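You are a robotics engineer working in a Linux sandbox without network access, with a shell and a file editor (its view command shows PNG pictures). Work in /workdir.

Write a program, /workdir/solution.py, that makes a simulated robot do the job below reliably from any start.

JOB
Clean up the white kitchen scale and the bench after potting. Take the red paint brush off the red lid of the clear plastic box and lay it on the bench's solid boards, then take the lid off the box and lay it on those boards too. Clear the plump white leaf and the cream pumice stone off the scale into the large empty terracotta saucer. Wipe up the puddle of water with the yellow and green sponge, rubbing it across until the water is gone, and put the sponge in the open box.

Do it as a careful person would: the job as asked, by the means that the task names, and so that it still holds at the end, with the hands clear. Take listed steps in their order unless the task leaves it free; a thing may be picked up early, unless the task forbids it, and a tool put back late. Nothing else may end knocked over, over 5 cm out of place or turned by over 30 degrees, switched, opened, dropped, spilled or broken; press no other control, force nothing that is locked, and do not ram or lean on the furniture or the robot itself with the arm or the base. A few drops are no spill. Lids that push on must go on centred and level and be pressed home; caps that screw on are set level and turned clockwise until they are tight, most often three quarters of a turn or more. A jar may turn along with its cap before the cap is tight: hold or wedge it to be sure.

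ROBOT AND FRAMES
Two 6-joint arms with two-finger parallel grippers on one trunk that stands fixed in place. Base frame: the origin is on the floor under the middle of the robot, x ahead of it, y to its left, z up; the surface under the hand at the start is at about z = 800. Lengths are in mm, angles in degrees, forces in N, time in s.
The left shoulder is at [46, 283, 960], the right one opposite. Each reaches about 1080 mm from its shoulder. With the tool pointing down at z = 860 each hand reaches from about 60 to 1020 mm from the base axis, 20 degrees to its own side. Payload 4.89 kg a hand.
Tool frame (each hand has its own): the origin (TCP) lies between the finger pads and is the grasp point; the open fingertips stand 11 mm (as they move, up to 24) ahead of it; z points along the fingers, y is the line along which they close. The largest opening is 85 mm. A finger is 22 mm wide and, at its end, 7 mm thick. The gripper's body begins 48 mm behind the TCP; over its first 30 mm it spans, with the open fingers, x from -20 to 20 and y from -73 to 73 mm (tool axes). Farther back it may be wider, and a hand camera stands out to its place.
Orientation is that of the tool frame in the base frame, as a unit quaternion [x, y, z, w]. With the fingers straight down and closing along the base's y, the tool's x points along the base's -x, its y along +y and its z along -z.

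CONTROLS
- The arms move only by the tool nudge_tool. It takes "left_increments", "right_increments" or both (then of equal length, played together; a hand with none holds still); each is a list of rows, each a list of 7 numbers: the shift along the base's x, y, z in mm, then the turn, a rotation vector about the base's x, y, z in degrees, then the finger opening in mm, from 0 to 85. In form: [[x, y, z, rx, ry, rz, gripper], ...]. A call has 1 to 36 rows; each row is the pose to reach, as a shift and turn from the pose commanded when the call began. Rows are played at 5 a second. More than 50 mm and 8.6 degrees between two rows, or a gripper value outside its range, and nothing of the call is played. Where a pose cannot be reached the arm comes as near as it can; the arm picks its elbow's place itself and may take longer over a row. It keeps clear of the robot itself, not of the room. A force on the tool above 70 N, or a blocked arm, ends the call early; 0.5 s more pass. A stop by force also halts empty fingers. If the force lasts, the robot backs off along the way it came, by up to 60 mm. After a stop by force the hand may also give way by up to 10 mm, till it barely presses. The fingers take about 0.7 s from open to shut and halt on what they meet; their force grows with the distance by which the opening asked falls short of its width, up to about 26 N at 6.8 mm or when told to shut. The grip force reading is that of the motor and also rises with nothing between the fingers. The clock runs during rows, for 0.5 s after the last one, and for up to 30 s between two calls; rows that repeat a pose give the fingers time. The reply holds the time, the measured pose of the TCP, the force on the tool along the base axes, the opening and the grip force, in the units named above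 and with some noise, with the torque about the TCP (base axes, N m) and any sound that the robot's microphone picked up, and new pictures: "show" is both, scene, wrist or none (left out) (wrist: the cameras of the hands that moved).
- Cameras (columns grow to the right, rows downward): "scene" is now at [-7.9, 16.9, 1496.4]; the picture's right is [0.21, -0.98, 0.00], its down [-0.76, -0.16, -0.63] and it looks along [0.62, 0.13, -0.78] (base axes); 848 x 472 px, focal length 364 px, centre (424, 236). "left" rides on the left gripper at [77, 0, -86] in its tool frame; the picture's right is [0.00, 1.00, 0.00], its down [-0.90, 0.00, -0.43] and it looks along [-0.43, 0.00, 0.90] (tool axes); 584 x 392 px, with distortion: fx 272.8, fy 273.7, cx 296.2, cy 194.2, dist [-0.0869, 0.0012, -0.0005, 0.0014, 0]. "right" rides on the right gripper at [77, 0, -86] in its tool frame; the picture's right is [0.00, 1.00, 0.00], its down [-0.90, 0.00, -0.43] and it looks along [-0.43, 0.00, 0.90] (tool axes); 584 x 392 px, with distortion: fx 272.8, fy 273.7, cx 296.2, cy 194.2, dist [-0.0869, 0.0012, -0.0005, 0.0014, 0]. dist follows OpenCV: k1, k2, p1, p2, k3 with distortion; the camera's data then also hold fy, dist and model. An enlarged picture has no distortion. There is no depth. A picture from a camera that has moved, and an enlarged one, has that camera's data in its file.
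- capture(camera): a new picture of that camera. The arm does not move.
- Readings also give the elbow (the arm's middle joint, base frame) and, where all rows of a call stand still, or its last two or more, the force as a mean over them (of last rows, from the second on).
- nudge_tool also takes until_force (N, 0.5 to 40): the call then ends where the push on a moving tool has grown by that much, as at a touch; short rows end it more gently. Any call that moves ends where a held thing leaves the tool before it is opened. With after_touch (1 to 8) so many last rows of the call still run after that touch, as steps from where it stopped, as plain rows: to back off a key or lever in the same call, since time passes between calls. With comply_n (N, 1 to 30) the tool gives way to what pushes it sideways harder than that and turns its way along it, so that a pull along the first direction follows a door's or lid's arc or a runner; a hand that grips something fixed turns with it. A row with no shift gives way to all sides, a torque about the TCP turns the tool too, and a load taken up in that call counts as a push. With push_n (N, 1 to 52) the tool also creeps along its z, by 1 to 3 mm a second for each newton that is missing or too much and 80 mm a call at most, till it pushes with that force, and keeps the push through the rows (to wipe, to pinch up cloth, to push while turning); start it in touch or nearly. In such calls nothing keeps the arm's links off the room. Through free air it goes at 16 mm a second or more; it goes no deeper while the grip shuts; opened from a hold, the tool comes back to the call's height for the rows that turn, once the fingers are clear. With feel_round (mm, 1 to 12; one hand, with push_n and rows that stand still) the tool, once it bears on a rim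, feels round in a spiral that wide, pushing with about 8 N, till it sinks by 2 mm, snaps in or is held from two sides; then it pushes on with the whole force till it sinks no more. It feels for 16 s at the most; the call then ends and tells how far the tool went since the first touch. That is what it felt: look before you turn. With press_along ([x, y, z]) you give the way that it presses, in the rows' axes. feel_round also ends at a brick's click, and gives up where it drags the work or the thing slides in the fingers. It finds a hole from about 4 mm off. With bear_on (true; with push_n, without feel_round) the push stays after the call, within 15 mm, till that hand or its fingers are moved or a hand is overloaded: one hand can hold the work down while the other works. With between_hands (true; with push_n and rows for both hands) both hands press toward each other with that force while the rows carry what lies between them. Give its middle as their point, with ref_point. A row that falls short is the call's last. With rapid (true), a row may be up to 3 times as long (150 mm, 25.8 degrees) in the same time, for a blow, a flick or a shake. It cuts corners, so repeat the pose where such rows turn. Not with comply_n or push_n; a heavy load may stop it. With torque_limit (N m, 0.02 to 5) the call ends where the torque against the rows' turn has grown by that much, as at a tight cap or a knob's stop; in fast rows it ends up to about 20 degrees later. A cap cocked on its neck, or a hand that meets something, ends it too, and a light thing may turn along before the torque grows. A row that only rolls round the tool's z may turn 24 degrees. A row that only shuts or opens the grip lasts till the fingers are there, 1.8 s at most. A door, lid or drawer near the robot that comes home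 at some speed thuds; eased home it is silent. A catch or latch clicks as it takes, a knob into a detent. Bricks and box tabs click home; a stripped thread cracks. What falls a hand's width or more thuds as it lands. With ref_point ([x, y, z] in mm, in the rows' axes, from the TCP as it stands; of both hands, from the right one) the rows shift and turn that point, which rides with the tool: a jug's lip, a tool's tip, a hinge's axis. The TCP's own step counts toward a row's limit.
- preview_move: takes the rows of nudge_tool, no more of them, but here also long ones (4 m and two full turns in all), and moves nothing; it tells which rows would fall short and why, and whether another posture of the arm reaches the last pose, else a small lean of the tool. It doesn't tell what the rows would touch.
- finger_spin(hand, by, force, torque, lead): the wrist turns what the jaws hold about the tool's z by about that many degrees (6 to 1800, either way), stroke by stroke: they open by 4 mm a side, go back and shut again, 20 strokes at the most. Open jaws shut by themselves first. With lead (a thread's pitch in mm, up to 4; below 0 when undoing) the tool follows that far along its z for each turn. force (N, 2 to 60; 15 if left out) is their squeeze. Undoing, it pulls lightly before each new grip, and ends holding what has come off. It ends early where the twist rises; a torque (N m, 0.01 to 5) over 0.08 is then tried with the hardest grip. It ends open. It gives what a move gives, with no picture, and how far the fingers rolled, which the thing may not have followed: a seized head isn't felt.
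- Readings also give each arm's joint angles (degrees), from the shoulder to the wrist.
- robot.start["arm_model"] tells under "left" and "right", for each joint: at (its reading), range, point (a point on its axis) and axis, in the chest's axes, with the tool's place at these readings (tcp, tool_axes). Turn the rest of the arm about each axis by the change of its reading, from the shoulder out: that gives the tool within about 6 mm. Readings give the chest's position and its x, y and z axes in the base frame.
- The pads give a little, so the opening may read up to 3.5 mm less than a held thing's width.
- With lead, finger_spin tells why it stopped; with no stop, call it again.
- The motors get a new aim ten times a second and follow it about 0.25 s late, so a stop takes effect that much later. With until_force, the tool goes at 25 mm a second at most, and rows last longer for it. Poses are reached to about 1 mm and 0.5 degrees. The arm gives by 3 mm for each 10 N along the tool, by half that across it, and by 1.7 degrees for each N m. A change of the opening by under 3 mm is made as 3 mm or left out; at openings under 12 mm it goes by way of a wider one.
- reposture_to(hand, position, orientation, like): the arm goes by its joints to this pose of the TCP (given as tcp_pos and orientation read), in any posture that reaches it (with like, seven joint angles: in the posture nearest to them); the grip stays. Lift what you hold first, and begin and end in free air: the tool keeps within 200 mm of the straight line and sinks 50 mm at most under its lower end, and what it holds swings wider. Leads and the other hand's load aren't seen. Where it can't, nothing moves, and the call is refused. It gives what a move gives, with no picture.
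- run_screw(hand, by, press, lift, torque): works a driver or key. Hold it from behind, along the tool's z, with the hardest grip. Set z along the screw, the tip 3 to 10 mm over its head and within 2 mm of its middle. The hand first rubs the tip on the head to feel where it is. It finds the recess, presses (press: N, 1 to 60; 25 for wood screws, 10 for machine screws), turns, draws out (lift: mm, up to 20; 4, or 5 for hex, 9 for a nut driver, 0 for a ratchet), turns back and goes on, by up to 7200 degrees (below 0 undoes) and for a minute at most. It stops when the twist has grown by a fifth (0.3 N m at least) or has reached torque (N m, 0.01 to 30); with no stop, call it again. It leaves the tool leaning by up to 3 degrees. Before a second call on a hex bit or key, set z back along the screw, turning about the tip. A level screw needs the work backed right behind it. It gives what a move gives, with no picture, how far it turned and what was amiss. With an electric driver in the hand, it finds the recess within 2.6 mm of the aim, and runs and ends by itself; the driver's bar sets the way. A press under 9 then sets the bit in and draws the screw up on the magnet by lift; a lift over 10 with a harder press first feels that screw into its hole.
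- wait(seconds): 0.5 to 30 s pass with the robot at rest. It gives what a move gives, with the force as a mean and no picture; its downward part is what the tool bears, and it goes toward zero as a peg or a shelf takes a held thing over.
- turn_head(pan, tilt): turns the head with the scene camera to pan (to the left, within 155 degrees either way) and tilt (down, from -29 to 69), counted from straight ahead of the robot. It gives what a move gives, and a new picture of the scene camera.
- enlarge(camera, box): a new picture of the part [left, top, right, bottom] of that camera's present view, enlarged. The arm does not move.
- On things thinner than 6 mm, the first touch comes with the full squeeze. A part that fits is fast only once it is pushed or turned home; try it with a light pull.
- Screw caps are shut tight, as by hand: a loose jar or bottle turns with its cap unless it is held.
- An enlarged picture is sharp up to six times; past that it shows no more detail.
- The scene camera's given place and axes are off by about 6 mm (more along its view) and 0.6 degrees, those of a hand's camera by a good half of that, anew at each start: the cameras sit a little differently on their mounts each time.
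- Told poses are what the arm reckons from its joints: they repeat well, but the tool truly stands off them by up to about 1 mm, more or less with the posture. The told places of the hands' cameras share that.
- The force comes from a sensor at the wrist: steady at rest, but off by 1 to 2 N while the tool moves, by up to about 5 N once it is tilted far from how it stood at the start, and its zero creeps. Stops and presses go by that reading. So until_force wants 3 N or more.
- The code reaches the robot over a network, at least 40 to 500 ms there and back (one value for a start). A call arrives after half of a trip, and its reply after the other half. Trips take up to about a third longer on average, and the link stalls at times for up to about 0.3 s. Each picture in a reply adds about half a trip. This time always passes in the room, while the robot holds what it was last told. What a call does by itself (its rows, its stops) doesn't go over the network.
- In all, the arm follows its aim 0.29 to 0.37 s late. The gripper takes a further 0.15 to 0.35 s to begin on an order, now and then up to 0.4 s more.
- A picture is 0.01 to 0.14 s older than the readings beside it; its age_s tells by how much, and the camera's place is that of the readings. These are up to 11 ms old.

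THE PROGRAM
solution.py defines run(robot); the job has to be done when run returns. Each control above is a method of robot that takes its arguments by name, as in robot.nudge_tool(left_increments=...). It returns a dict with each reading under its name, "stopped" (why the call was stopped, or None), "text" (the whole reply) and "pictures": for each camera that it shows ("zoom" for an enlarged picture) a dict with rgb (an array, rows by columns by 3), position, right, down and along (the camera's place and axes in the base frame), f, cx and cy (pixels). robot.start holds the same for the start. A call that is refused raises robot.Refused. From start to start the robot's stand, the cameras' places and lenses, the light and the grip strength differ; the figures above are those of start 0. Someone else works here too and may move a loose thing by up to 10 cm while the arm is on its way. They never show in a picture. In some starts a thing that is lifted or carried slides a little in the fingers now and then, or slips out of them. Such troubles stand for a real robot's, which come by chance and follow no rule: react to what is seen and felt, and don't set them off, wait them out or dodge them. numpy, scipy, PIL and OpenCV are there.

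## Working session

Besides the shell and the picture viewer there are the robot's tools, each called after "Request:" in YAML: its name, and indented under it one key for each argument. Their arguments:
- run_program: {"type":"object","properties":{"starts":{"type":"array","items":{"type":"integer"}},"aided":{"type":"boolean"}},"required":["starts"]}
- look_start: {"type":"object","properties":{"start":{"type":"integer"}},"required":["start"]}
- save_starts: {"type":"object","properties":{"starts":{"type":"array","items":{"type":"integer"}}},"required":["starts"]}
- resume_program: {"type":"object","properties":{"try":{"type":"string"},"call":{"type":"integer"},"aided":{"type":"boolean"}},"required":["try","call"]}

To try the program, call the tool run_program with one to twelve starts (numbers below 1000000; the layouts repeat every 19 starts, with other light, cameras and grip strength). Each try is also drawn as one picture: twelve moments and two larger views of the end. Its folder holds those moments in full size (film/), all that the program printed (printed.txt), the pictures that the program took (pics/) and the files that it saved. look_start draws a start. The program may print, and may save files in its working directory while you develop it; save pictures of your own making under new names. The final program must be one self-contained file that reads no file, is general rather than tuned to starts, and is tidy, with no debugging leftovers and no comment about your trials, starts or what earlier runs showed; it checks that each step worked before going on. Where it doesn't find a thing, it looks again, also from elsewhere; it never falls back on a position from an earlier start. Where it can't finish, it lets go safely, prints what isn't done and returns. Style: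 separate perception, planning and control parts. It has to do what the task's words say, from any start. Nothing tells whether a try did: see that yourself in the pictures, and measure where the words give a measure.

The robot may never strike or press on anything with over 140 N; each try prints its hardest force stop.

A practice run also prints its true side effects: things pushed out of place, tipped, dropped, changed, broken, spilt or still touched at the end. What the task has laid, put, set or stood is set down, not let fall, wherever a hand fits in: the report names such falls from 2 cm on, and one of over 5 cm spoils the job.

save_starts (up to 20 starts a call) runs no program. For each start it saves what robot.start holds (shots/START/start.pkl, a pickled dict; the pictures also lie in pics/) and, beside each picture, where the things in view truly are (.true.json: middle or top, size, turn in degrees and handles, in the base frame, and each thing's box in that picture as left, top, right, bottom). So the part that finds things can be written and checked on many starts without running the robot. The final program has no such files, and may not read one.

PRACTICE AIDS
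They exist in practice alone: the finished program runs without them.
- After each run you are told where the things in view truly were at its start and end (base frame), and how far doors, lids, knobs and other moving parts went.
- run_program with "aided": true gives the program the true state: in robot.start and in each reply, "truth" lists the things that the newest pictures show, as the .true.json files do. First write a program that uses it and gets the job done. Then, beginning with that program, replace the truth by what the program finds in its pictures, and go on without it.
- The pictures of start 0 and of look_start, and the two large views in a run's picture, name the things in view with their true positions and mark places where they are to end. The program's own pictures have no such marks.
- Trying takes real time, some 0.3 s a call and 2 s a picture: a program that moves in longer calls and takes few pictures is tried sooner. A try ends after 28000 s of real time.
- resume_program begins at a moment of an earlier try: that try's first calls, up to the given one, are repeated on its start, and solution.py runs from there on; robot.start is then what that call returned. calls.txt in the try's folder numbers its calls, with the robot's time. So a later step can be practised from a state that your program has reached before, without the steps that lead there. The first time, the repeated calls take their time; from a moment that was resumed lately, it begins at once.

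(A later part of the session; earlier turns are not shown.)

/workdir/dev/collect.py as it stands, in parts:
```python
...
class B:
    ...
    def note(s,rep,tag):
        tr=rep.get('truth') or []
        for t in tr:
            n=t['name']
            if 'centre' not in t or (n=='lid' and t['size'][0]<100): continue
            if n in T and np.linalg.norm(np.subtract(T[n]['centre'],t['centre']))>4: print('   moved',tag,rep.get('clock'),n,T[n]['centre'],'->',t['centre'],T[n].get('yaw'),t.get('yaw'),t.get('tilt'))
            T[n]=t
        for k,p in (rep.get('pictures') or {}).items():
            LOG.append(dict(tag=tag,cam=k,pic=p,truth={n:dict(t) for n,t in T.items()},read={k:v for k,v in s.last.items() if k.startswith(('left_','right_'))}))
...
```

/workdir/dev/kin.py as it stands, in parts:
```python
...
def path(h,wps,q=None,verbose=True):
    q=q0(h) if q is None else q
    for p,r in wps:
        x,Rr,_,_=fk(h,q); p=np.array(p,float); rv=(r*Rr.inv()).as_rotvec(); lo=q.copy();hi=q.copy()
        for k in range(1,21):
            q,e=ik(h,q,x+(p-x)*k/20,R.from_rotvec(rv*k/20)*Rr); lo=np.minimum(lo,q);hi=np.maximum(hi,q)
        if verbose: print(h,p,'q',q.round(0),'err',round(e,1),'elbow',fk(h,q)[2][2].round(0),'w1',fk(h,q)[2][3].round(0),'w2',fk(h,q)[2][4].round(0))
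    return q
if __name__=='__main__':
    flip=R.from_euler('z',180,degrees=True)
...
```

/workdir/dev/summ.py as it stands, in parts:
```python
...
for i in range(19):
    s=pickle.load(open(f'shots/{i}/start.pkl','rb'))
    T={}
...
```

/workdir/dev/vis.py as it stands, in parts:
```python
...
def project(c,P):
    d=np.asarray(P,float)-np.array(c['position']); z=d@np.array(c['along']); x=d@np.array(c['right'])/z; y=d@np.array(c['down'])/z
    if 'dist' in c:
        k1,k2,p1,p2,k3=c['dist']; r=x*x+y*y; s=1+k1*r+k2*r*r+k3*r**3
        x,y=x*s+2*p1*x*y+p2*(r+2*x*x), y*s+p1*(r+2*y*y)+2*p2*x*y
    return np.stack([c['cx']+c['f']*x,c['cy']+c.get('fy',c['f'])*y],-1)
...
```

View /workdir/viz/a.png

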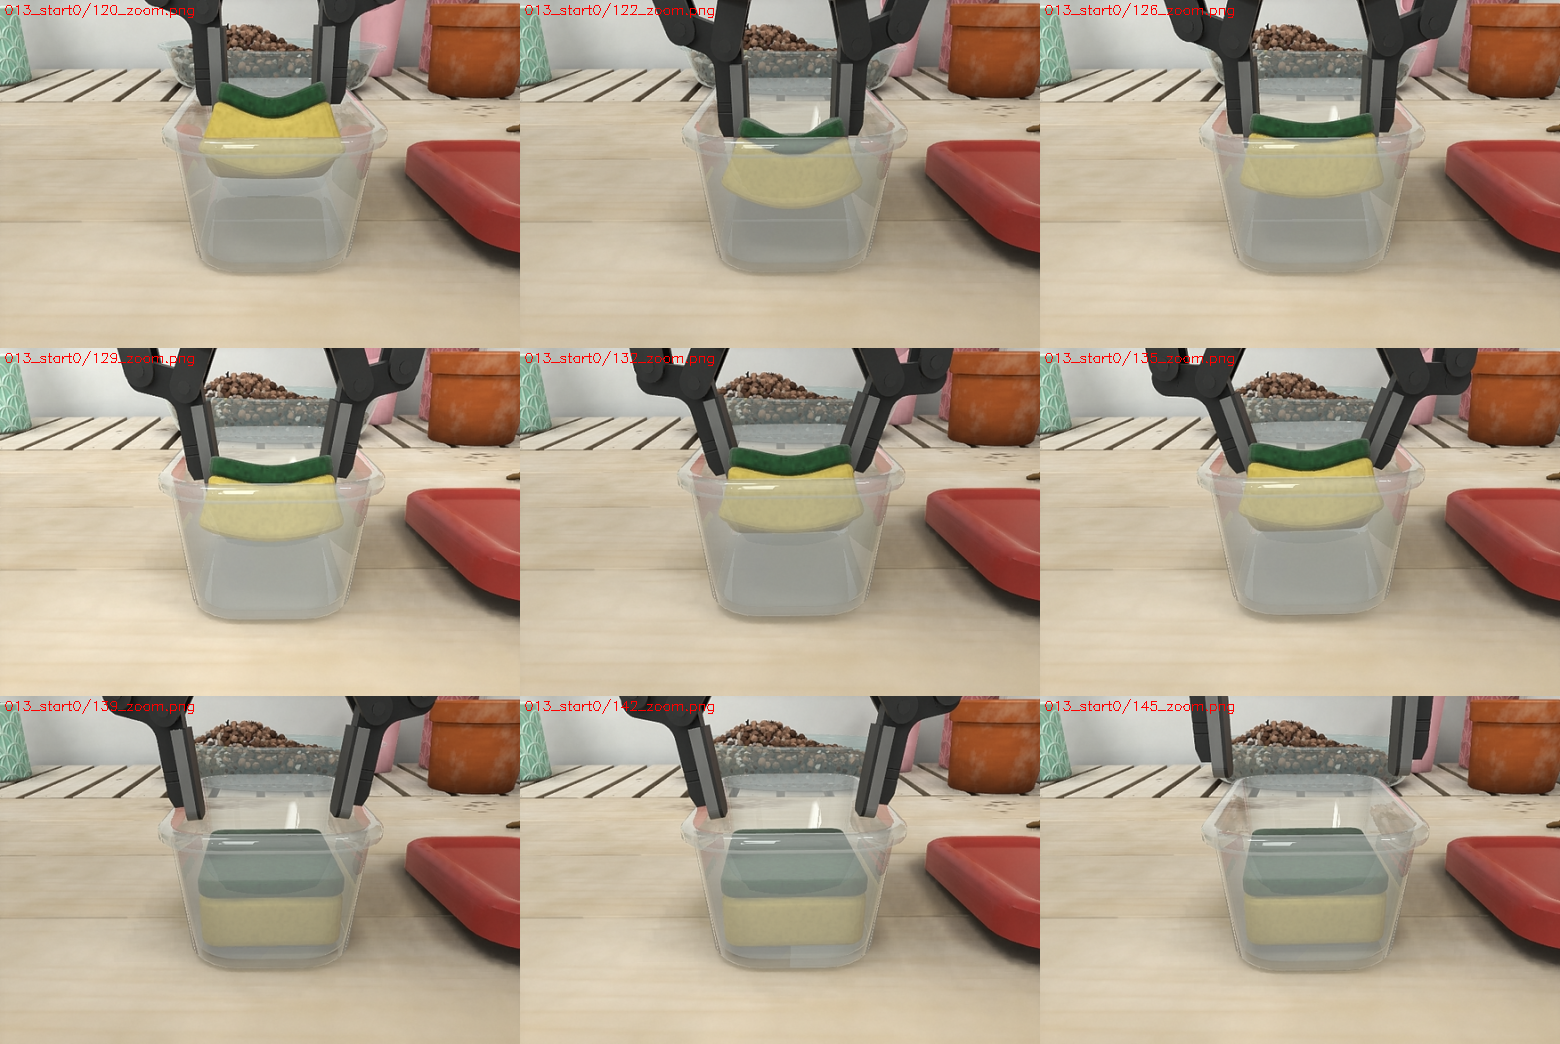

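```bash
cd /workdir; cat > dev/data.py <<'E'
import pickle,zlib,glob,numpy as np,cv2
def load(run): return pickle.loads(zlib.decompress(open(f'runs/{run}/data.pkl.z','rb').read()))
E
cat > dev/t1.py <<'E'
import sys; sys.path.insert(0,'dev')
from data import *; from vis import project
import json
# colours of known patches in start pictures
def patch(c,P):
    uv=project(c,np.array(P,float)); u,v=np.round(uv).astype(int)
    if not(3<u<c['rgb'].shape[1]-3 and 3<v<c['rgb'].shape[0]-3): return np.full(3,np.nan)
    return c['rgb'][v-2:v+3,u-2:u+3].reshape(-1,3).mean(0)
def f(x): return '%3.0f %5.2f %5.2f'%(x[1],np.log(x[0]/x[1]),np.log(x[2]/x[1]))
for i in range(0,19,2):
    s=pickle.load(open(f'shots/{i}/start.pkl','rb'))
    T={t['name']:t for t in json.load(open(f'shots/{i}/pics/000_scene.true.json'))['things']}
    o=np.array(T['sponge']['centre'])*[1,1,0]
    for cam in ('scene','left','right'):
        c=s['pictures'][cam]
        print(i,cam[:2],' | '.join(f(patch(c,o+d)) for d in ([-80,-80,800],[0,-95,800],[180,10,800],[-30,230,818],[0,0,832],[-20,-180,866])))
for e in load('012_start1'):
    x=e['pic']['rgb'].reshape(-1,3).astype(float)+1; a=np.log(x[:,0]/x[:,1]); b=np.log(x[:,2]/x[:,1]); m=(a>.03)&(a<.2)&(b<-.08)&(b>-.3)&(x[:,1]>100)
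    print(e['tag'],e['cam'],f(np.median(x[m],0)),round(m.mean(),2),end=' || ')
E
python3 dev/t1.py
```

```text
0 sc 190  0.06 -0.13 | 183  0.08 -0.15 | 154  0.02 -0.10 | 185 -0.01 -0.04 |  92 -0.45 -0.35 |  58  1.04 -0.10
0 le 221  0.07 -0.13 | 206  0.09 -0.14 |  49  0.01 -0.06 | 213 -0.01 -0.04 | 104 -0.51 -0.40 |  64  1.06 -0.10
0 ri 208  0.09 -0.15 | 204  0.10 -0.15 |  87  0.00 -0.04 | 206  0.01 -0.06 | 101 -0.50 -0.44 |  72  0.98 -0.09
2 sc 209  0.01 -0.05 | 197  0.03 -0.06 | 169 -0.03 -0.02 | 187 -0.06  0.04 |  97 -0.53 -0.27 |  63  0.98  0.00
2 le 201  0.04 -0.12 | 193  0.05 -0.13 |  96 -0.00 -0.09 | 179 -0.03 -0.03 |  92 -0.58 -0.40 |  59  1.05 -0.07
2 ri 208  0.02 -0.06 | 196  0.04 -0.07 |  42  0.03 -0.03 | 184 -0.05  0.02 |  96 -0.54 -0.30 |  69  0.92  0.00
4 sc 212  0.07 -0.14 | 207  0.08 -0.14 | 178  0.02 -0.10 | 218 -0.01 -0.04 | 105 -0.47 -0.37 |  66  1.02 -0.09
4 le 224  0.04 -0.12 | 212  0.05 -0.13 | 166 -0.01 -0.08 | 225 -0.04 -0.02 | 108 -0.55 -0.39 |  66  1.03 -0.08
4 ri 200  0.08 -0.14 | 194  0.10 -0.14 | 165  0.04 -0.10 | nan   nan   nan | 102 -0.41 -0.34 |  70  0.94 -0.07
6 sc 186  0.05 -0.08 | 177  0.07 -0.11 | 146  0.01 -0.06 | 180 -0.02  0.01 |  89 -0.52 -0.33 |  58  0.99 -0.04
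6 le 184  0.13 -0.14 | 173  0.15 -0.14 |  43  0.11 -0.10 | 171  0.06 -0.04 |  85 -0.46 -0.41 |  54  1.14 -0.09
6 ri 245  0.04 -0.06 | 234  0.06 -0.06 | 192  0.01 -0.03 | nan   nan   nan | 117 -0.49 -0.29 |  82  0.93  0.01
8 sc 192  0.10 -0.13 | 187  0.11 -0.14 | 156  0.05 -0.09 | 194  0.02 -0.03 |  87 -0.45 -0.38 |  61  1.06 -0.09
8 le 200  0.05 -0.12 | 194  0.06 -0.14 | 165 -0.00 -0.09 | 196 -0.03 -0.02 |  90 -0.61 -0.43 |  64  0.99 -0.09
8 ri 195  0.09 -0.15 | 184  0.11 -0.16 | 153  0.04 -0.11 | nan   nan   nan |  86 -0.44 -0.39 |  68  0.97 -0.09
10 sc 193  0.10 -0.14 | 188  0.11 -0.14 | 163  0.05 -0.10 | 207  0.02 -0.05 |  93 -0.43 -0.37 |  60  1.09 -0.10
10 le 199  0.08 -0.08 | 190  0.09 -0.10 | 163  0.03 -0.05 | 210  0.00  0.01 |  91 -0.52 -0.35 |  61  1.01 -0.03
10 ri 229  0.06 -0.07 | 221  0.07 -0.08 | 184  0.02 -0.04 | nan   nan   nan | 106 -0.49 -0.31 |  79  0.91  0.00
12 sc 188  0.06 -0.04 | 176  0.08 -0.07 | 151  0.02 -0.01 | 180 -0.01  0.03 |  90 -0.50 -0.28 |  58  1.02  0.01
12 le 184  0.10 -0.08 | 177  0.11 -0.09 |  41  0.10 -0.03 | 173  0.03  0.01 |  87 -0.47 -0.33 | nan   nan   nan
12 ri 188  0.09 -0.07 | 182  0.10 -0.07 |  87  0.04 -0.01 | nan   nan   nan |  92 -0.45 -0.30 |  63  1.00  0.00
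14 sc 210  0.06 -0.11 | 198  0.08 -0.13 | 170  0.02 -0.08 | 212 -0.01 -0.02 | 103 -0.48 -0.35 |  63  1.03 -0.07
14 le 196  0.07 -0.13 | 190  0.08 -0.12 | 101 -0.01  0.00 | 203 -0.01 -0.03 |  95 -0.50 -0.39 | nan   nan   nan
14 ri 212  0.04 -0.12 | 204  0.05 -0.13 | 174 -0.00 -0.08 | nan   nan   nan | 103 -0.56 -0.39 |  70  0.94 -0.06
16 sc 195  0.05 -0.12 | 189  0.06 -0.12 | 157  0.00 -0.08 | 193 -0.03 -0.01 |  95 -0.49 -0.35 |  59  1.02 -0.07
16 le 181  0.05 -0.13 | 176  0.06 -0.13 | 109 -0.00 -0.09 | 184 -0.04 -0.02 |  86 -0.55 -0.40 |  53  1.06 -0.08
16 ri 219  0.07 -0.12 | 213  0.07 -0.13 | 176  0.02 -0.09 | nan   nan   nan | 105 -0.50 -0.36 |  75  0.94 -0.05
18 sc 182  0.06 -0.08 | 176  0.07 -0.10 | 158  0.01 -0.05 | 206 -0.02  0.01 |  89 -0.48 -0.30 |  57  1.05 -0.03
18 le 196  0.06 -0.08 | 121 -0.05  0.10 | 164  0.02 -0.04 | 223 -0.01  0.03 |  94 -0.53 -0.34 |  60  1.07 -0.03
18 ri 156  0.06 -0.10 | 152  0.07 -0.10 |  98 -0.04  0.07 | 172 -0.02  0.00 |  71 -0.56 -0.38 |  52  1.00 -0.03
start scene 147  0.05 -0.13 0.16 || start right 202  0.09 -0.13 0.58 || start left 168  0.06 -0.13 0.37 || survey scene 149  0.06 -0.13 0.16 || survey_zoom zoom 157  0.04 -0.12 0.38 || wide right 199  0.08 -0.13 0.6 || lid right 208  0.08 -0.12 0.64 || brush right 182  0.08 -0.13 0.59 || brush_bench right 186  0.09 -0.13 0.79 || lid2 right 198  0.08 -0.12 0.65 || box_end left 168  0.07 -0.12 0.54 || rim right 188  0.08 -0.12 0.57 || lid_bench right 186  0.08 -0.12 0.64 || scale_wide left 166  0.06 -0.12 0.56 || scale left 161  0.07 -0.13 0.47 || scale_zoom zoom 146  0.06 -0.12 0.25 || coc_near left 151  0.06 -0.12 0.35 || coc_zoom zoom 134  0.04 -0.09 0.0 || coc_carry left 151  0.06 -0.13 0.49 || pum_near left 166  0.06 -0.13 0.4 || pum_zoom zoom 147  0.05 -0.10 0.09 || pum_carry left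 152  0.06 -0.11 0.5 || saucer left 156  0.06 -0.13 0.46 || saucer_zoom zoom 134  0.07 -0.14 0.53 || box_open right 192  0.08 -0.13 0.64 || box_open_zoom zoom 212  0.08 -0.13 0.68 || puddle right 181  0.07 -0.12 0.62 || sponge right 187  0.08 -0.11 0.59 || sponge_near right 184  0.08 -0.12 0.6 || sponge_held right 183  0.08 -0.12 0.61 || wiped right 168  0.09 -0.13 0.57 || wiped_scene zoom 156  0.04 -0.12 0.19 || over_box right 185  0.08 -0.13 0.57 || in_box right 207  0.08 -0.13 0.53 || released right 199  0.08 -0.13 0.52 || end right 197  0.08 -0.12 0.66 || 
```

```bash
cd /workdir && ls -la . dev runs | head -80 && cat dev/collect.py && cat dev/vis.py dev/data.py dev/m.py
```

```text
.:
total 36
drwxr-xr-x  8 agent agent 4096 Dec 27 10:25 .
drwxr-xr-x 22 root  root  4096 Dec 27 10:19 ..
drwxr-xr-x  2 agent agent 4096 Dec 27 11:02 dev
drwxr-xr-x  2 agent agent 4096 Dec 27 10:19 pics
drwxr-xr-x 17 agent agent 4096 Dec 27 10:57 runs
drwxr-xr-x 21 agent agent 4096 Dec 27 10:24 shots
-rw-r--r--  1 agent agent 3186 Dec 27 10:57 solution.py
drwxr-xr-x  3 agent agent 4096 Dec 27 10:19 start0
drwxr-xr-x  2 agent agent 4096 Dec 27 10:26 viz

dev:
total 80
drwxr-xr-x 2 agent agent 4096 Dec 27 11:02 .
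drwxr-xr-x 8 agent agent 4096 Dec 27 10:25 ..
-rw-r--r-- 1 agent agent 7339 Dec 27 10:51 collect.py
-rw-r--r-- 1 agent agent  136 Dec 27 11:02 data.py
-rw-r--r-- 1 agent agent 1046 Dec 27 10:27 e1.py
-rw-r--r-- 1 agent agent  393 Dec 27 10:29 e2.py
-rw-r--r-- 1 agent agent  384 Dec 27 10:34 e3.py
-rw-r--r-- 1 agent agent 1458 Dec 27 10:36 e4.py
-rw-r--r-- 1 agent agent 1265 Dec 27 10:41 e5.py
-rw-r--r-- 1 agent agent  347 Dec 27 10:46 e6.py
-rw-r--r-- 1 agent agent  617 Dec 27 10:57 e7.py
-rw-r--r-- 1 agent agent 1777 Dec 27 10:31 kin.py
-rw-r--r-- 1 agent agent 2569 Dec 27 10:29 lib.py
-rw-r--r-- 1 agent agent  680 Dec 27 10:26 m.py
-rw-r--r-- 1 agent agent  882 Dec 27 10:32 meas.py
-rw-r--r-- 1 agent agent  459 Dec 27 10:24 mont.py
-rw-r--r-- 1 agent agent  617 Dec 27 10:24 summ.py
-rw-r--r-- 1 agent agent 1136 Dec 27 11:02 t1.py
-rw-r--r-- 1 agent agent  815 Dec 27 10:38 vis.py

runs:
total 68
drwxr-xr-x 17 agent agent 4096 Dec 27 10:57 .
drwxr-xr-x  8 agent agent 4096 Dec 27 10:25 ..
drwxr-xr-x  4 agent agent 4096 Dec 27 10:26 002_start0
drwxr-xr-x  4 agent agent 4096 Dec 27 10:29 003_start0
drwxr-xr-x  4 agent agent 4096 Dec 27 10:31 004_start0
drwxr-xr-x  4 agent agent 4096 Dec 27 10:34 005_start0
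drwxr-xr-x  4 agent agent 4096 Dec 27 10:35 006_start0
drwxr-xr-x  4 agent agent 4096 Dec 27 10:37 007_start0
drwxr-xr-x  4 agent agent 4096 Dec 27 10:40 008_start0
drwxr-xr-x  4 agent agent 4096 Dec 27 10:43 009_start0
drwxr-xr-x  4 agent agent 4096 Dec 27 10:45 010_start0
drwxr-xr-x  4 agent agent 4096 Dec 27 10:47 011_start0
drwxr-xr-x  4 agent agent 4096 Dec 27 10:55 012_start0
drwxr-xr-x  4 agent agent 4096 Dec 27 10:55 012_start1
drwxr-xr-x  4 agent agent 4096 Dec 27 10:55 012_start2
drwxr-xr-x  4 agent agent 4096 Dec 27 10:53 012_start3
drwxr-xr-x  4 agent agent 4096 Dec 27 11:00 013_start0
import pickle, zlib
import numpy as np
from scipy.spatial.transform import Rotation as R
DOWN=R.from_quat([0,1,0,0])
def rot(yaw=0,pitch=0): return R.from_euler('ZY',[yaw,-pitch],degrees=True)*DOWN
def ext(g): return float(np.interp(g,[0,20,40,60,85],[24.5,24.6,22.8,19.4,11.3]))
def u(yaw): return np.array([np.cos(np.radians(yaw)),np.sin(np.radians(yaw)),0])
T={}; LOG=[]
class B:
    def __init__(s,r): s.r=r; s.last=r.start; s.note(r.start,'start')
    def note(s,rep,tag):
        tr=rep.get('truth') or []
        for t in tr:
            n=t['name']
            if 'centre' not in t or (n=='lid' and t['size'][0]<100): continue
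            if n in T and np.linalg.norm(np.subtract(T[n]['centre'],t['centre']))>4: print('   moved',tag,rep.get('clock'),n,T[n]['centre'],'->',t['centre'],T[n].get('yaw'),t.get('yaw'),t.get('tilt'))
            T[n]=t
        for k,p in (rep.get('pictures') or {}).items():
            LOG.append(dict(tag=tag,cam=k,pic=p,truth={n:dict(t) for n,t in T.items()},read={k:v for k,v in s.last.items() if k.startswith(('left_','right_'))}))
    def call(s,name,tag='',**kw):
        rep=getattr(s.r,name)(**kw)
        if 'left_tcp_pos' in rep: s.last=rep
        s.note(rep,tag)
        ex=[x for x in rep['text'].split('\n') if not x.startswith(('clock','left_','right_','chest','head','left joints allow','right joints allow','truth')) and 'as much as was asked' not in x]
        if name=='nudge_tool' and ex: print('   !!',tag,rep.get('clock'),ex)
        return rep
class Arm:
    def __init__(s,b,h):
        s.b=b;s.h=h;s.p=s.meas();s.R=R.from_quat(b.last[h+'_orientation']);s.yaw=0;s.pitch=0;s.g=85
    def meas(s): return np.array(s.b.last[s.h+'_tcp_pos'],float)
    def gap(s): return s.b.last[s.h+'_finger_gap'],s.b.last[s.h+'_gripper_force']
    def go(s,p=None,yaw=None,pitch=None,g=None,step=45,hold=0,tag='',**kw):
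        p=s.p if p is None else np.array(p,float); yaw=s.yaw if yaw is None else yaw; pitch=s.pitch if pitch is None else pitch
        if g is not None: s.g=g
        n=int(min(36-hold,max(1,np.ceil(np.linalg.norm(p-s.p)/step),np.ceil(np.hypot(yaw-s.yaw,pitch-s.pitch)/7.5))))
        rows=[[*map(float,(p-s.p)*k/n),*map(float,(rot(s.yaw+(yaw-s.yaw)*k/n,s.pitch+(pitch-s.pitch)*k/n)*s.R.inv()).as_rotvec(degrees=True)),s.g] for k in range(1,n+1)]
        rep=s.b.call('nudge_tool',tag,**{s.h+'_increments':rows+[rows[-1]]*hold},**kw)
        s.p=p;s.yaw=yaw;s.pitch=pitch;s.R=rot(yaw,pitch)
        if rep['stopped'] or np.linalg.norm(s.meas()-p)>3: s.p=s.meas(); s.R=R.from_quat(rep[s.h+'_orientation'])
        return rep
    def by(s,d,**kw): return s.go(s.p+d,**kw)
    def grip(s,g,**kw):
        s.go(g=g,hold=2,**kw); print('grip',s.h,g,s.gap(),s.meas())
    def look(s,tag): s.b.call('capture',tag,camera=s.h)
    def zoom(s,tag,box): s.b.call('enlarge',tag,camera=s.h,box=box)
def C(n,z): return np.array([*T[n]['centre'][:2],z],float)
def run(robot):
    try: job(robot)
    finally: open('data.pkl.z','wb').write(zlib.compress(pickle.dumps(LOG),1))
def job(robot):
    b=B(robot); L=Arm(b,'left'); Rr=Arm(b,'right')
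    L.go([480,330,1100]); Rr.go([500,-450,1100])
    b.call('turn_head','survey',pan=-5,tilt=42)
    b.call('enlarge','survey_zoom',camera='scene',box=[200,120,650,370])
    print(robot.preview_move(left_increments=[[500,-200,-250,0,0,0,85],[300,-200,-250,0,0,0,85]]))
    Rr.go(C('lid',1100)+[0,-100,0],tag='wide',show='wrist')
    Rr.go(C('lid',980),tag='lid',show='wrist')
    br=T['paint brush']; p=C('paint brush',0)+u(br['yaw'])*30
    Rr.go(p+[0,0,940],br['yaw'],g=60,tag='brush',show='wrist')
    br=T['paint brush']; p=C('paint brush',0)+u(br['yaw'])*30
    Rr.go(p+[0,0,br['foot_top_z'][0]+28],br['yaw'],step=5,until_force=4,tag='brush down'); Rr.grip(0)
    Rr.by([0,0,20],step=10,tag='brush lift'); spot=C('lid',0)+[50,-260,0]
    Rr.go(spot+[0,0,914],0,step=25,tag='brush carry'); Rr.go(spot+[0,0,838],step=25,tag='brush lower'); Rr.by([0,0,-20],step=1.5,until_force=3,tag='brush set'); Rr.grip(55)
    Rr.go(spot+[-20,0,930],g=85,tag='brush_bench',show='wrist')
    Rr.go(C('lid',980),tag='lid2',show='wrist')
    y=T['lid']['yaw']; c=C('lid',0)
    Rr.go(c+[0,-200,1000])
    L.go([520,c[1]+200,1000],-90); L.go(c-u(y)*150+[0,50,1000],y-170); L.go(c-u(y)*150+[0,0,900],y-180,-65)
    L.go(c-u(y)*115+[0,0,848],tag='box_end',show='wrist')
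    y=T['lid']['yaw']; c=C('lid',0)
    L.go(c-u(y)*52+[0,0,820],y-180,step=5,until_force=4,tag='box in'); L.grip(60)
    p=c-u(y+90)*43
    Rr.go(p+[0,0,950],y,g=30,tag='rim',show='wrist'); Rr.go(p+[0,0,896],step=20); Rr.by([0,0,-12],step=1,until_force=3); Rr.by([0,0,1.5]); Rr.grip(0)
    Rr.by([0,0,8],step=1,tag='pop'); Rr.by([0,0,20],step=5,tag='lid lift')
    spot=p+[10,-140,0]
    Rr.go(spot+[0,0,917],step=20,tag='lid carry'); Rr.go(spot+[0,0,856],step=20,tag='lid lower'); Rr.by([0,0,-25],step=1.5,until_force=3,tag='lid set'); Rr.grip(25); Rr.by([0,0,60])
    L.grip(85); L.go(c-u(y)*115+[0,0,848],step=10); L.go(c-u(y)*150+[0,0,930]); L.go(c-u(y)*150+[0,50,1000],y-170,0); L.go([560,c[1]+300,1000],-90); 
    Rr.go(spot+[0,43,930],g=85,tag='lid_bench',show='wrist')
    Rr.go([520,-450,1050],0)
    L.go(C('kitchen scale',1050),0,tag='scale_wide',show='wrist')
    L.go(C('kitchen scale',930)+[20,0,0],0,tag='scale',show='wrist'); L.zoom('scale_zoom',[146,40,446,240])
    for n,yaw,g,dy in (('cocoon plant leaf',-90,35,22),('pumice stone',0,55,-20)):
        if n[0]=='c': yaw=(T[n]['yaw']+90+10)%180-90-10
        L.go(C(n,890),yaw,0,g=g,tag=n[:3]+'_near',show='wrist'); L.zoom(n[:3]+'_zoom',[196,100,396,240])
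        L.go(C(n,844.5 if T[n]['centre'][2]>820 else 826.5),step=5,until_force=4); L.grip(0); L.by([0,0,25],step=10,tag=n+' lift')
        L.go(C('pot saucer',865)+[-15,dy,0],0,12,step=25,tag=n[:3]+'_carry',show='wrist')
        L.go(C('pot saucer',843)+[-15,dy,0],step=10); L.by([0,0,-20],step=1.5,until_force=3); L.grip(g-10); L.by([-10,0,45],step=15)
    L.go(C('pot saucer',930)+[-60,0,0],0,15,g=85,tag='saucer',show='wrist'); L.zoom('saucer_zoom',[146,40,446,240])
    L.go([520,330,1050],0,0)
    pud=C('kitchen scale',0)+[180,-210,0]
    Rr.go(C('cuttings box',980),0,tag='box_open',show='wrist'); Rr.zoom('box_open_zoom',[116,20,476,260])
    Rr.go(pud+[-50,0,930],0,10,tag='puddle',show='wrist')
    Rr.go(C('sponge',940),0,0,tag='sponge',show='wrist')
    Rr.go(C('sponge',890)+[-45,0,0],0,20,tag='sponge_near',show='wrist')
    Rr.go(C('sponge',837)+[-25,0,0],step=5,until_force=4); Rr.grip(38); Rr.by([0,0,30],step=10,tag='sponge_held',show='wrist')
    Rr.go(pud+[-25,55,860],step=25,tag='sponge carry'); Rr.by([0,0,-30],step=2,until_force=3.5); z=Rr.p[2]-2; print('wipe z',z)
    for k in range(4): Rr.go(pud+[-25,55*(-1)**(k+1),z],step=12,tag='wipe'); print(b.last['right_force'])
    Rr.by([0,0,30]); Rr.go(pud+[-130,0,900],tag='wiped',show='wrist')
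    b.call('enlarge','wiped_scene',camera='scene',box=[300,140,500,260])
    y=T['cuttings box']['yaw']; c=C('cuttings box',0)
    Rr.go(c-u(y)*20+[0,0,930],y,0,step=25,tag='over_box',show='wrist')
    y=T['cuttings box']['yaw']; c=C('cuttings box',0)
    Rr.go(c-u(y)*20+[0,0,862],y,step=3,until_force=3,tag='in_box',show='wrist'); print(Rr.meas(),T['sponge']); Rr.grip(64); Rr.look('released'); print(T['sponge'])
    Rr.grip(50); Rr.by([0,0,60],step=8); Rr.go(c+[0,0,980],g=85,tag='end',show='wrist')
import json,cv2,numpy as np
def load(png):
    c=json.load(open(png[:-4]+'.json')); c['rgb']=cv2.imread(png)[:,:,::-1].copy(); return c
def project(c,P):
    d=np.asarray(P,float)-np.array(c['position']); z=d@np.array(c['along']); x=d@np.array(c['right'])/z; y=d@np.array(c['down'])/z
    if 'dist' in c:
        k1,k2,p1,p2,k3=c['dist']; r=x*x+y*y; s=1+k1*r+k2*r*r+k3*r**3
        x,y=x*s+2*p1*x*y+p2*(r+2*x*x), y*s+p1*(r+2*y*y)+2*p2*x*y
    return np.stack([c['cx']+c['f']*x,c['cy']+c.get('fy',c['f'])*y],-1)
def ortho(c,x0,x1,y0,y1,z,res=1):
    # rows: x from far to near, columns: y from left to right
    X,Y=np.meshgrid(np.arange(x1,x0,-res),np.arange(y1,y0,-res),indexing='ij')
    uv=project(c,np.stack([X,Y,X*0+z],-1)).astype(np.float32)
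    return cv2.remap(c['rgb'],uv[...,0],uv[...,1],cv2.INTER_CUBIC)
import pickle,zlib,glob,numpy as np,cv2
def load(run): return pickle.loads(zlib.decompress(open(f'runs/{run}/data.pkl.z','rb').read()))
import sys, cv2, numpy as np
# usage: m.py out cols width files...
out=sys.argv[1]; cols=int(sys.argv[2]); W=int(sys.argv[3]); fs=sys.argv[4:]
ims=[]
for f in fs:
    im=cv2.imread(f); h=int(im.shape[0]*W/im.shape[1]); im=cv2.resize(im,(W,h),interpolation=cv2.INTER_AREA if W<im.shape[1] else cv2.INTER_CUBIC)
    cv2.putText(im,'/'.join(f.split('/')[-3:]).replace('pics/','')[-34:],(4,14),0,0.45,(0,0,255),1); ims.append(im)
rows=[]
for k in range(0,len(ims),cols):
    r=ims[k:k+cols]; H=max(i.shape[0] for i in r)
    r=[np.pad(i,((0,H-i.shape[0]),(0,0),(0,0))) for i in r]
    while len(r)<cols: r.append(r[0]*0)
    rows.append(np.hstack(r))
cv2.imwrite(out,np.vstack(rows))
```

View /workdir/start0/pics/000_scene.png

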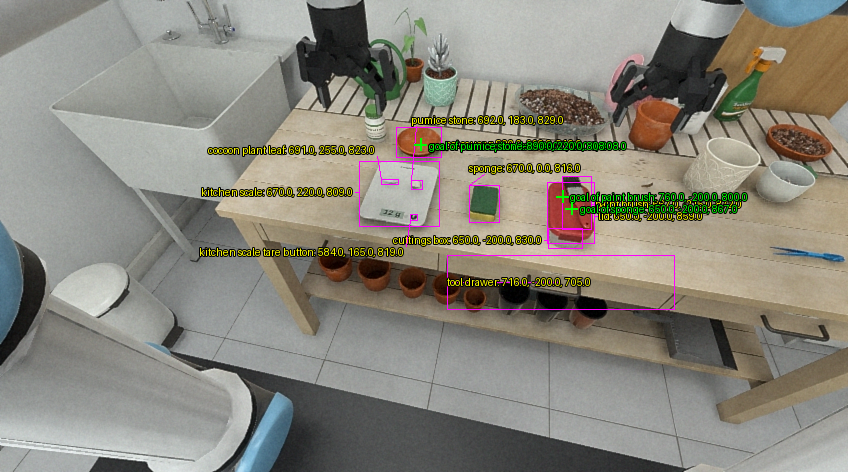

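```bash
cd /workdir && cat dev/kin.py dev/lib.py dev/t1.py && cat > dev/sheet.py <<'E'
import sys,cv2,numpy as np
sys.path.insert(0,'dev')
from data import load
def sheet(ims,cols,W,out):
    r=[]
    for n,im in ims:
        h=int(im.shape[0]*W/im.shape[1]); im=cv2.resize(im,(W,h),interpolation=cv2.INTER_AREA if W<im.shape[1] else cv2.INTER_CUBIC)[:,:,::-1].copy()
        cv2.putText(im,n,(4,14),0,0.45,(0,0,255),1); r.append(im)
    rows=[]
    for k in range(0,len(r),cols):
        q=r[k:k+cols]; H=max(i.shape[0] for i in q)
        q=[np.pad(i,((0,H-i.shape[0]),(0,0),(0,0))) for i in q]
        while len(q)<cols: q.append(q[0]*0)
        rows.append(np.hstack(q))
    cv2.imwrite(out,np.vstack(rows))
if __name__=='__main__':
    D=load(sys.argv[1]); tags=sys.argv[2].split(',')
    sheet([(d['tag']+' '+d['cam'],d['pic']['rgb']) for d in D if d['tag'] in tags or tags==['all']],int(sys.argv[3]),int(sys.argv[4]),'viz/a.png')
E
python3 dev/sheet.py 012_start1 wide,lid,brush,brush_bench,lid2,box_end,rim,lid_bench,scale_wide,scale,scale_zoom,coc_near,coc_zoom,coc_carry,pum_near,pum_zoom 4 480
```

```text
import pickle, numpy as np, sys
sys.path.insert(0,'dev')
from lib import *
S=pickle.load(open('shots/0/start.pkl','rb'))
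IDX=[0,1,3,4,5,6]
def fk(h,q):
    m=S['arm_model'][h]; Rm=np.eye(3); t=np.zeros(3); P=[];A=[]
    for k,i in enumerate(IDX):
        p=np.array(m['point'][i]); a=np.array(m['axis'][i]); a=a/np.linalg.norm(a)
        P.append(Rm@p+t+[0,0,960]); A.append(Rm@a)
        Rk=R.from_rotvec(a*np.radians(q[k]-m['at'][i])).as_matrix()
        t=Rm@(p-Rk@p)+t; Rm=Rm@Rk
    return Rm@np.array(m['tcp'])+t+[0,0,960], R.from_matrix(Rm@np.array(m['tool_axes']).T),np.array(P),np.array(A)
def ik(h,q,p,r):
    q=np.array(q,float)
    for _ in range(40):
        x,Rr,P,A=fk(h,q); e=np.r_[p-x,(r*Rr.inv()).as_rotvec()*200]
        if np.linalg.norm(e)<.05: return q,0
        J=np.vstack([np.cross(A,x-P).T,A.T*200]); dq=J.T@np.linalg.solve(J@J.T+25*np.eye(6),e); q+=np.degrees(dq*min(1,.2/np.abs(dq).max()))
    return q,np.linalg.norm(e)
def q0(h): return np.array(S['arm_model'][h]['at'])[IDX]
def path(h,wps,q=None,verbose=True):
    q=q0(h) if q is None else q
    for p,r in wps:
        x,Rr,_,_=fk(h,q); p=np.array(p,float); rv=(r*Rr.inv()).as_rotvec(); lo=q.copy();hi=q.copy()
        for k in range(1,21):
            q,e=ik(h,q,x+(p-x)*k/20,R.from_rotvec(rv*k/20)*Rr); lo=np.minimum(lo,q);hi=np.maximum(hi,q)
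        if verbose: print(h,p,'q',q.round(0),'err',round(e,1),'elbow',fk(h,q)[2][2].round(0),'w1',fk(h,q)[2][3].round(0),'w2',fk(h,q)[2][4].round(0))
    return q
if __name__=='__main__':
    flip=R.from_euler('z',180,degrees=True)
    for y,x in ((-200,595),(-300,595),(-250,645),(-400,595),(-370,665)):
        path('left',[([520,y+150,1000],rot(90)),([520,y+100,1000],rot(180)),([x-60,y,950],rot(0,70)*flip),([x,y,823],rot(0,70)*flip)]); print()
import numpy as np
from scipy.spatial.transform import Rotation as R
DOWN=R.from_quat([0,1,0,0])
def rot(yaw=0,pitch=0,roll=0):
    """pitch>0: fingers lean towards the yaw direction"""
    return R.from_euler('z',yaw,degrees=True)*R.from_euler('y',-pitch,degrees=True)*R.from_euler('x',roll,degrees=True)*DOWN
class W:
    def __init__(s,robot):
        s.r=robot; s.last=robot.start; s.g={k:round(min(85,robot.start[k+'_finger_gap'])) for k in('left','right')}
    def p(s,h): return np.array(s.last[h+'_tcp_pos'],float)
    def R(s,h): return R.from_quat(s.last[h+'_orientation'])
    def rows(s,h,p,r,g,step,n=None):
        p=s.p(h) if p is None else np.array(p,float)
        rv=np.zeros(3) if r is None else (r*s.R(h).inv()).as_rotvec(degrees=True); d=p-s.p(h)
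        n=n or int(min(36,max(1,np.ceil(np.linalg.norm(d)/step),np.ceil(np.linalg.norm(rv)/8))))
        return [[float(x) for x in [*(d*k/n),*(rv*k/n),g]] for k in range(1,n+1)]
    def rep(s,h,tag=''):
        l=s.last
        ex=[x for x in l['text'].split('\n') if not any(x.startswith(k) for k in('clock','left_','right_','chest','head','left joints allow','right joints allow','truth'))]
        print(tag,h,'t',l['clock'],l[h+'_tcp_pos'],'F',l[h+'_force'],'T',l[h+'_ft_torque'],'gap',l[h+'_finger_gap'],l[h+'_gripper_force']," | ".join(ex).replace("the force on the tool changed by as much as was asked; the commanded pose now lies on the row's line, as far along as the tool got","TOUCH")[:250])
    def go(s,h,p=None,r=None,g=None,step=45,hold=0,tag='',**kw):
        if g is not None: s.g[h]=g
        rows=s.rows(h,p,r,s.g[h],step); rows+= [rows[-1]]*hold
        s.last=s.r.nudge_tool(**{h+'_increments':rows},**kw); s.rep(h,tag); return s.last
    def by(s,h,d,**kw): return s.go(h,s.p(h)+np.array(d,float),**kw)
    def both(s,pl,pr,rl=None,rr=None,step=45,hold=0,tag='',**kw):
        n=max(len(s.rows('left',pl,rl,0,step)),len(s.rows('right',pr,rr,0,step)))
        a=s.rows('left',pl,rl,s.g['left'],step,n); b=s.rows('right',pr,rr,s.g['right'],step,n)
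        s.last=s.r.nudge_tool(left_increments=a+[a[-1]]*hold,right_increments=b+[b[-1]]*hold,**kw); s.rep('left',tag); s.rep('right',tag); return s.last
    def grip(s,h,g,hold=2,**kw): return s.go(h,g=g,hold=hold,**kw)
    def truth(s,names,cam='scene'):
        r=s.r.capture(camera=cam)
        for t in r.get('truth',[]) if isinstance(r.get('truth'),list) else r['truth']['things']:
            if t['name'] in names: print('   TRUE',t['name'],t.get('centre'),t.get('yaw'),t.get('tilt'),t.get('foot_top_z'),t.get('corners',''))
import sys; sys.path.insert(0,'dev')
from data import *; from vis import project
import json
# colours of known patches in start pictures
def patch(c,P):
    uv=project(c,np.array(P,float)); u,v=np.round(uv).astype(int)
    if not(3<u<c['rgb'].shape[1]-3 and 3<v<c['rgb'].shape[0]-3): return np.full(3,np.nan)
    return c['rgb'][v-2:v+3,u-2:u+3].reshape(-1,3).mean(0)
def f(x): return '%3.0f %5.2f %5.2f'%(x[1],np.log(x[0]/x[1]),np.log(x[2]/x[1]))
for i in range(0,19,2):
    s=pickle.load(open(f'shots/{i}/start.pkl','rb'))
    T={t['name']:t for t in json.load(open(f'shots/{i}/pics/000_scene.true.json'))['things']}
    o=np.array(T['sponge']['centre'])*[1,1,0]
    for cam in ('scene','left','right'):
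        c=s['pictures'][cam]
        print(i,cam[:2],' | '.join(f(patch(c,o+d)) for d in ([-80,-80,800],[0,-95,800],[180,10,800],[-30,230,818],[0,0,832],[-20,-180,866])))
for e in load('012_start1'):
    x=e['pic']['rgb'].reshape(-1,3).astype(float)+1; a=np.log(x[:,0]/x[:,1]); b=np.log(x[:,2]/x[:,1]); m=(a>.03)&(a<.2)&(b<-.08)&(b>-.3)&(x[:,1]>100)
    print(e['tag'],e['cam'],f(np.median(x[m],0)),round(m.mean(),2),end=' || ')
```

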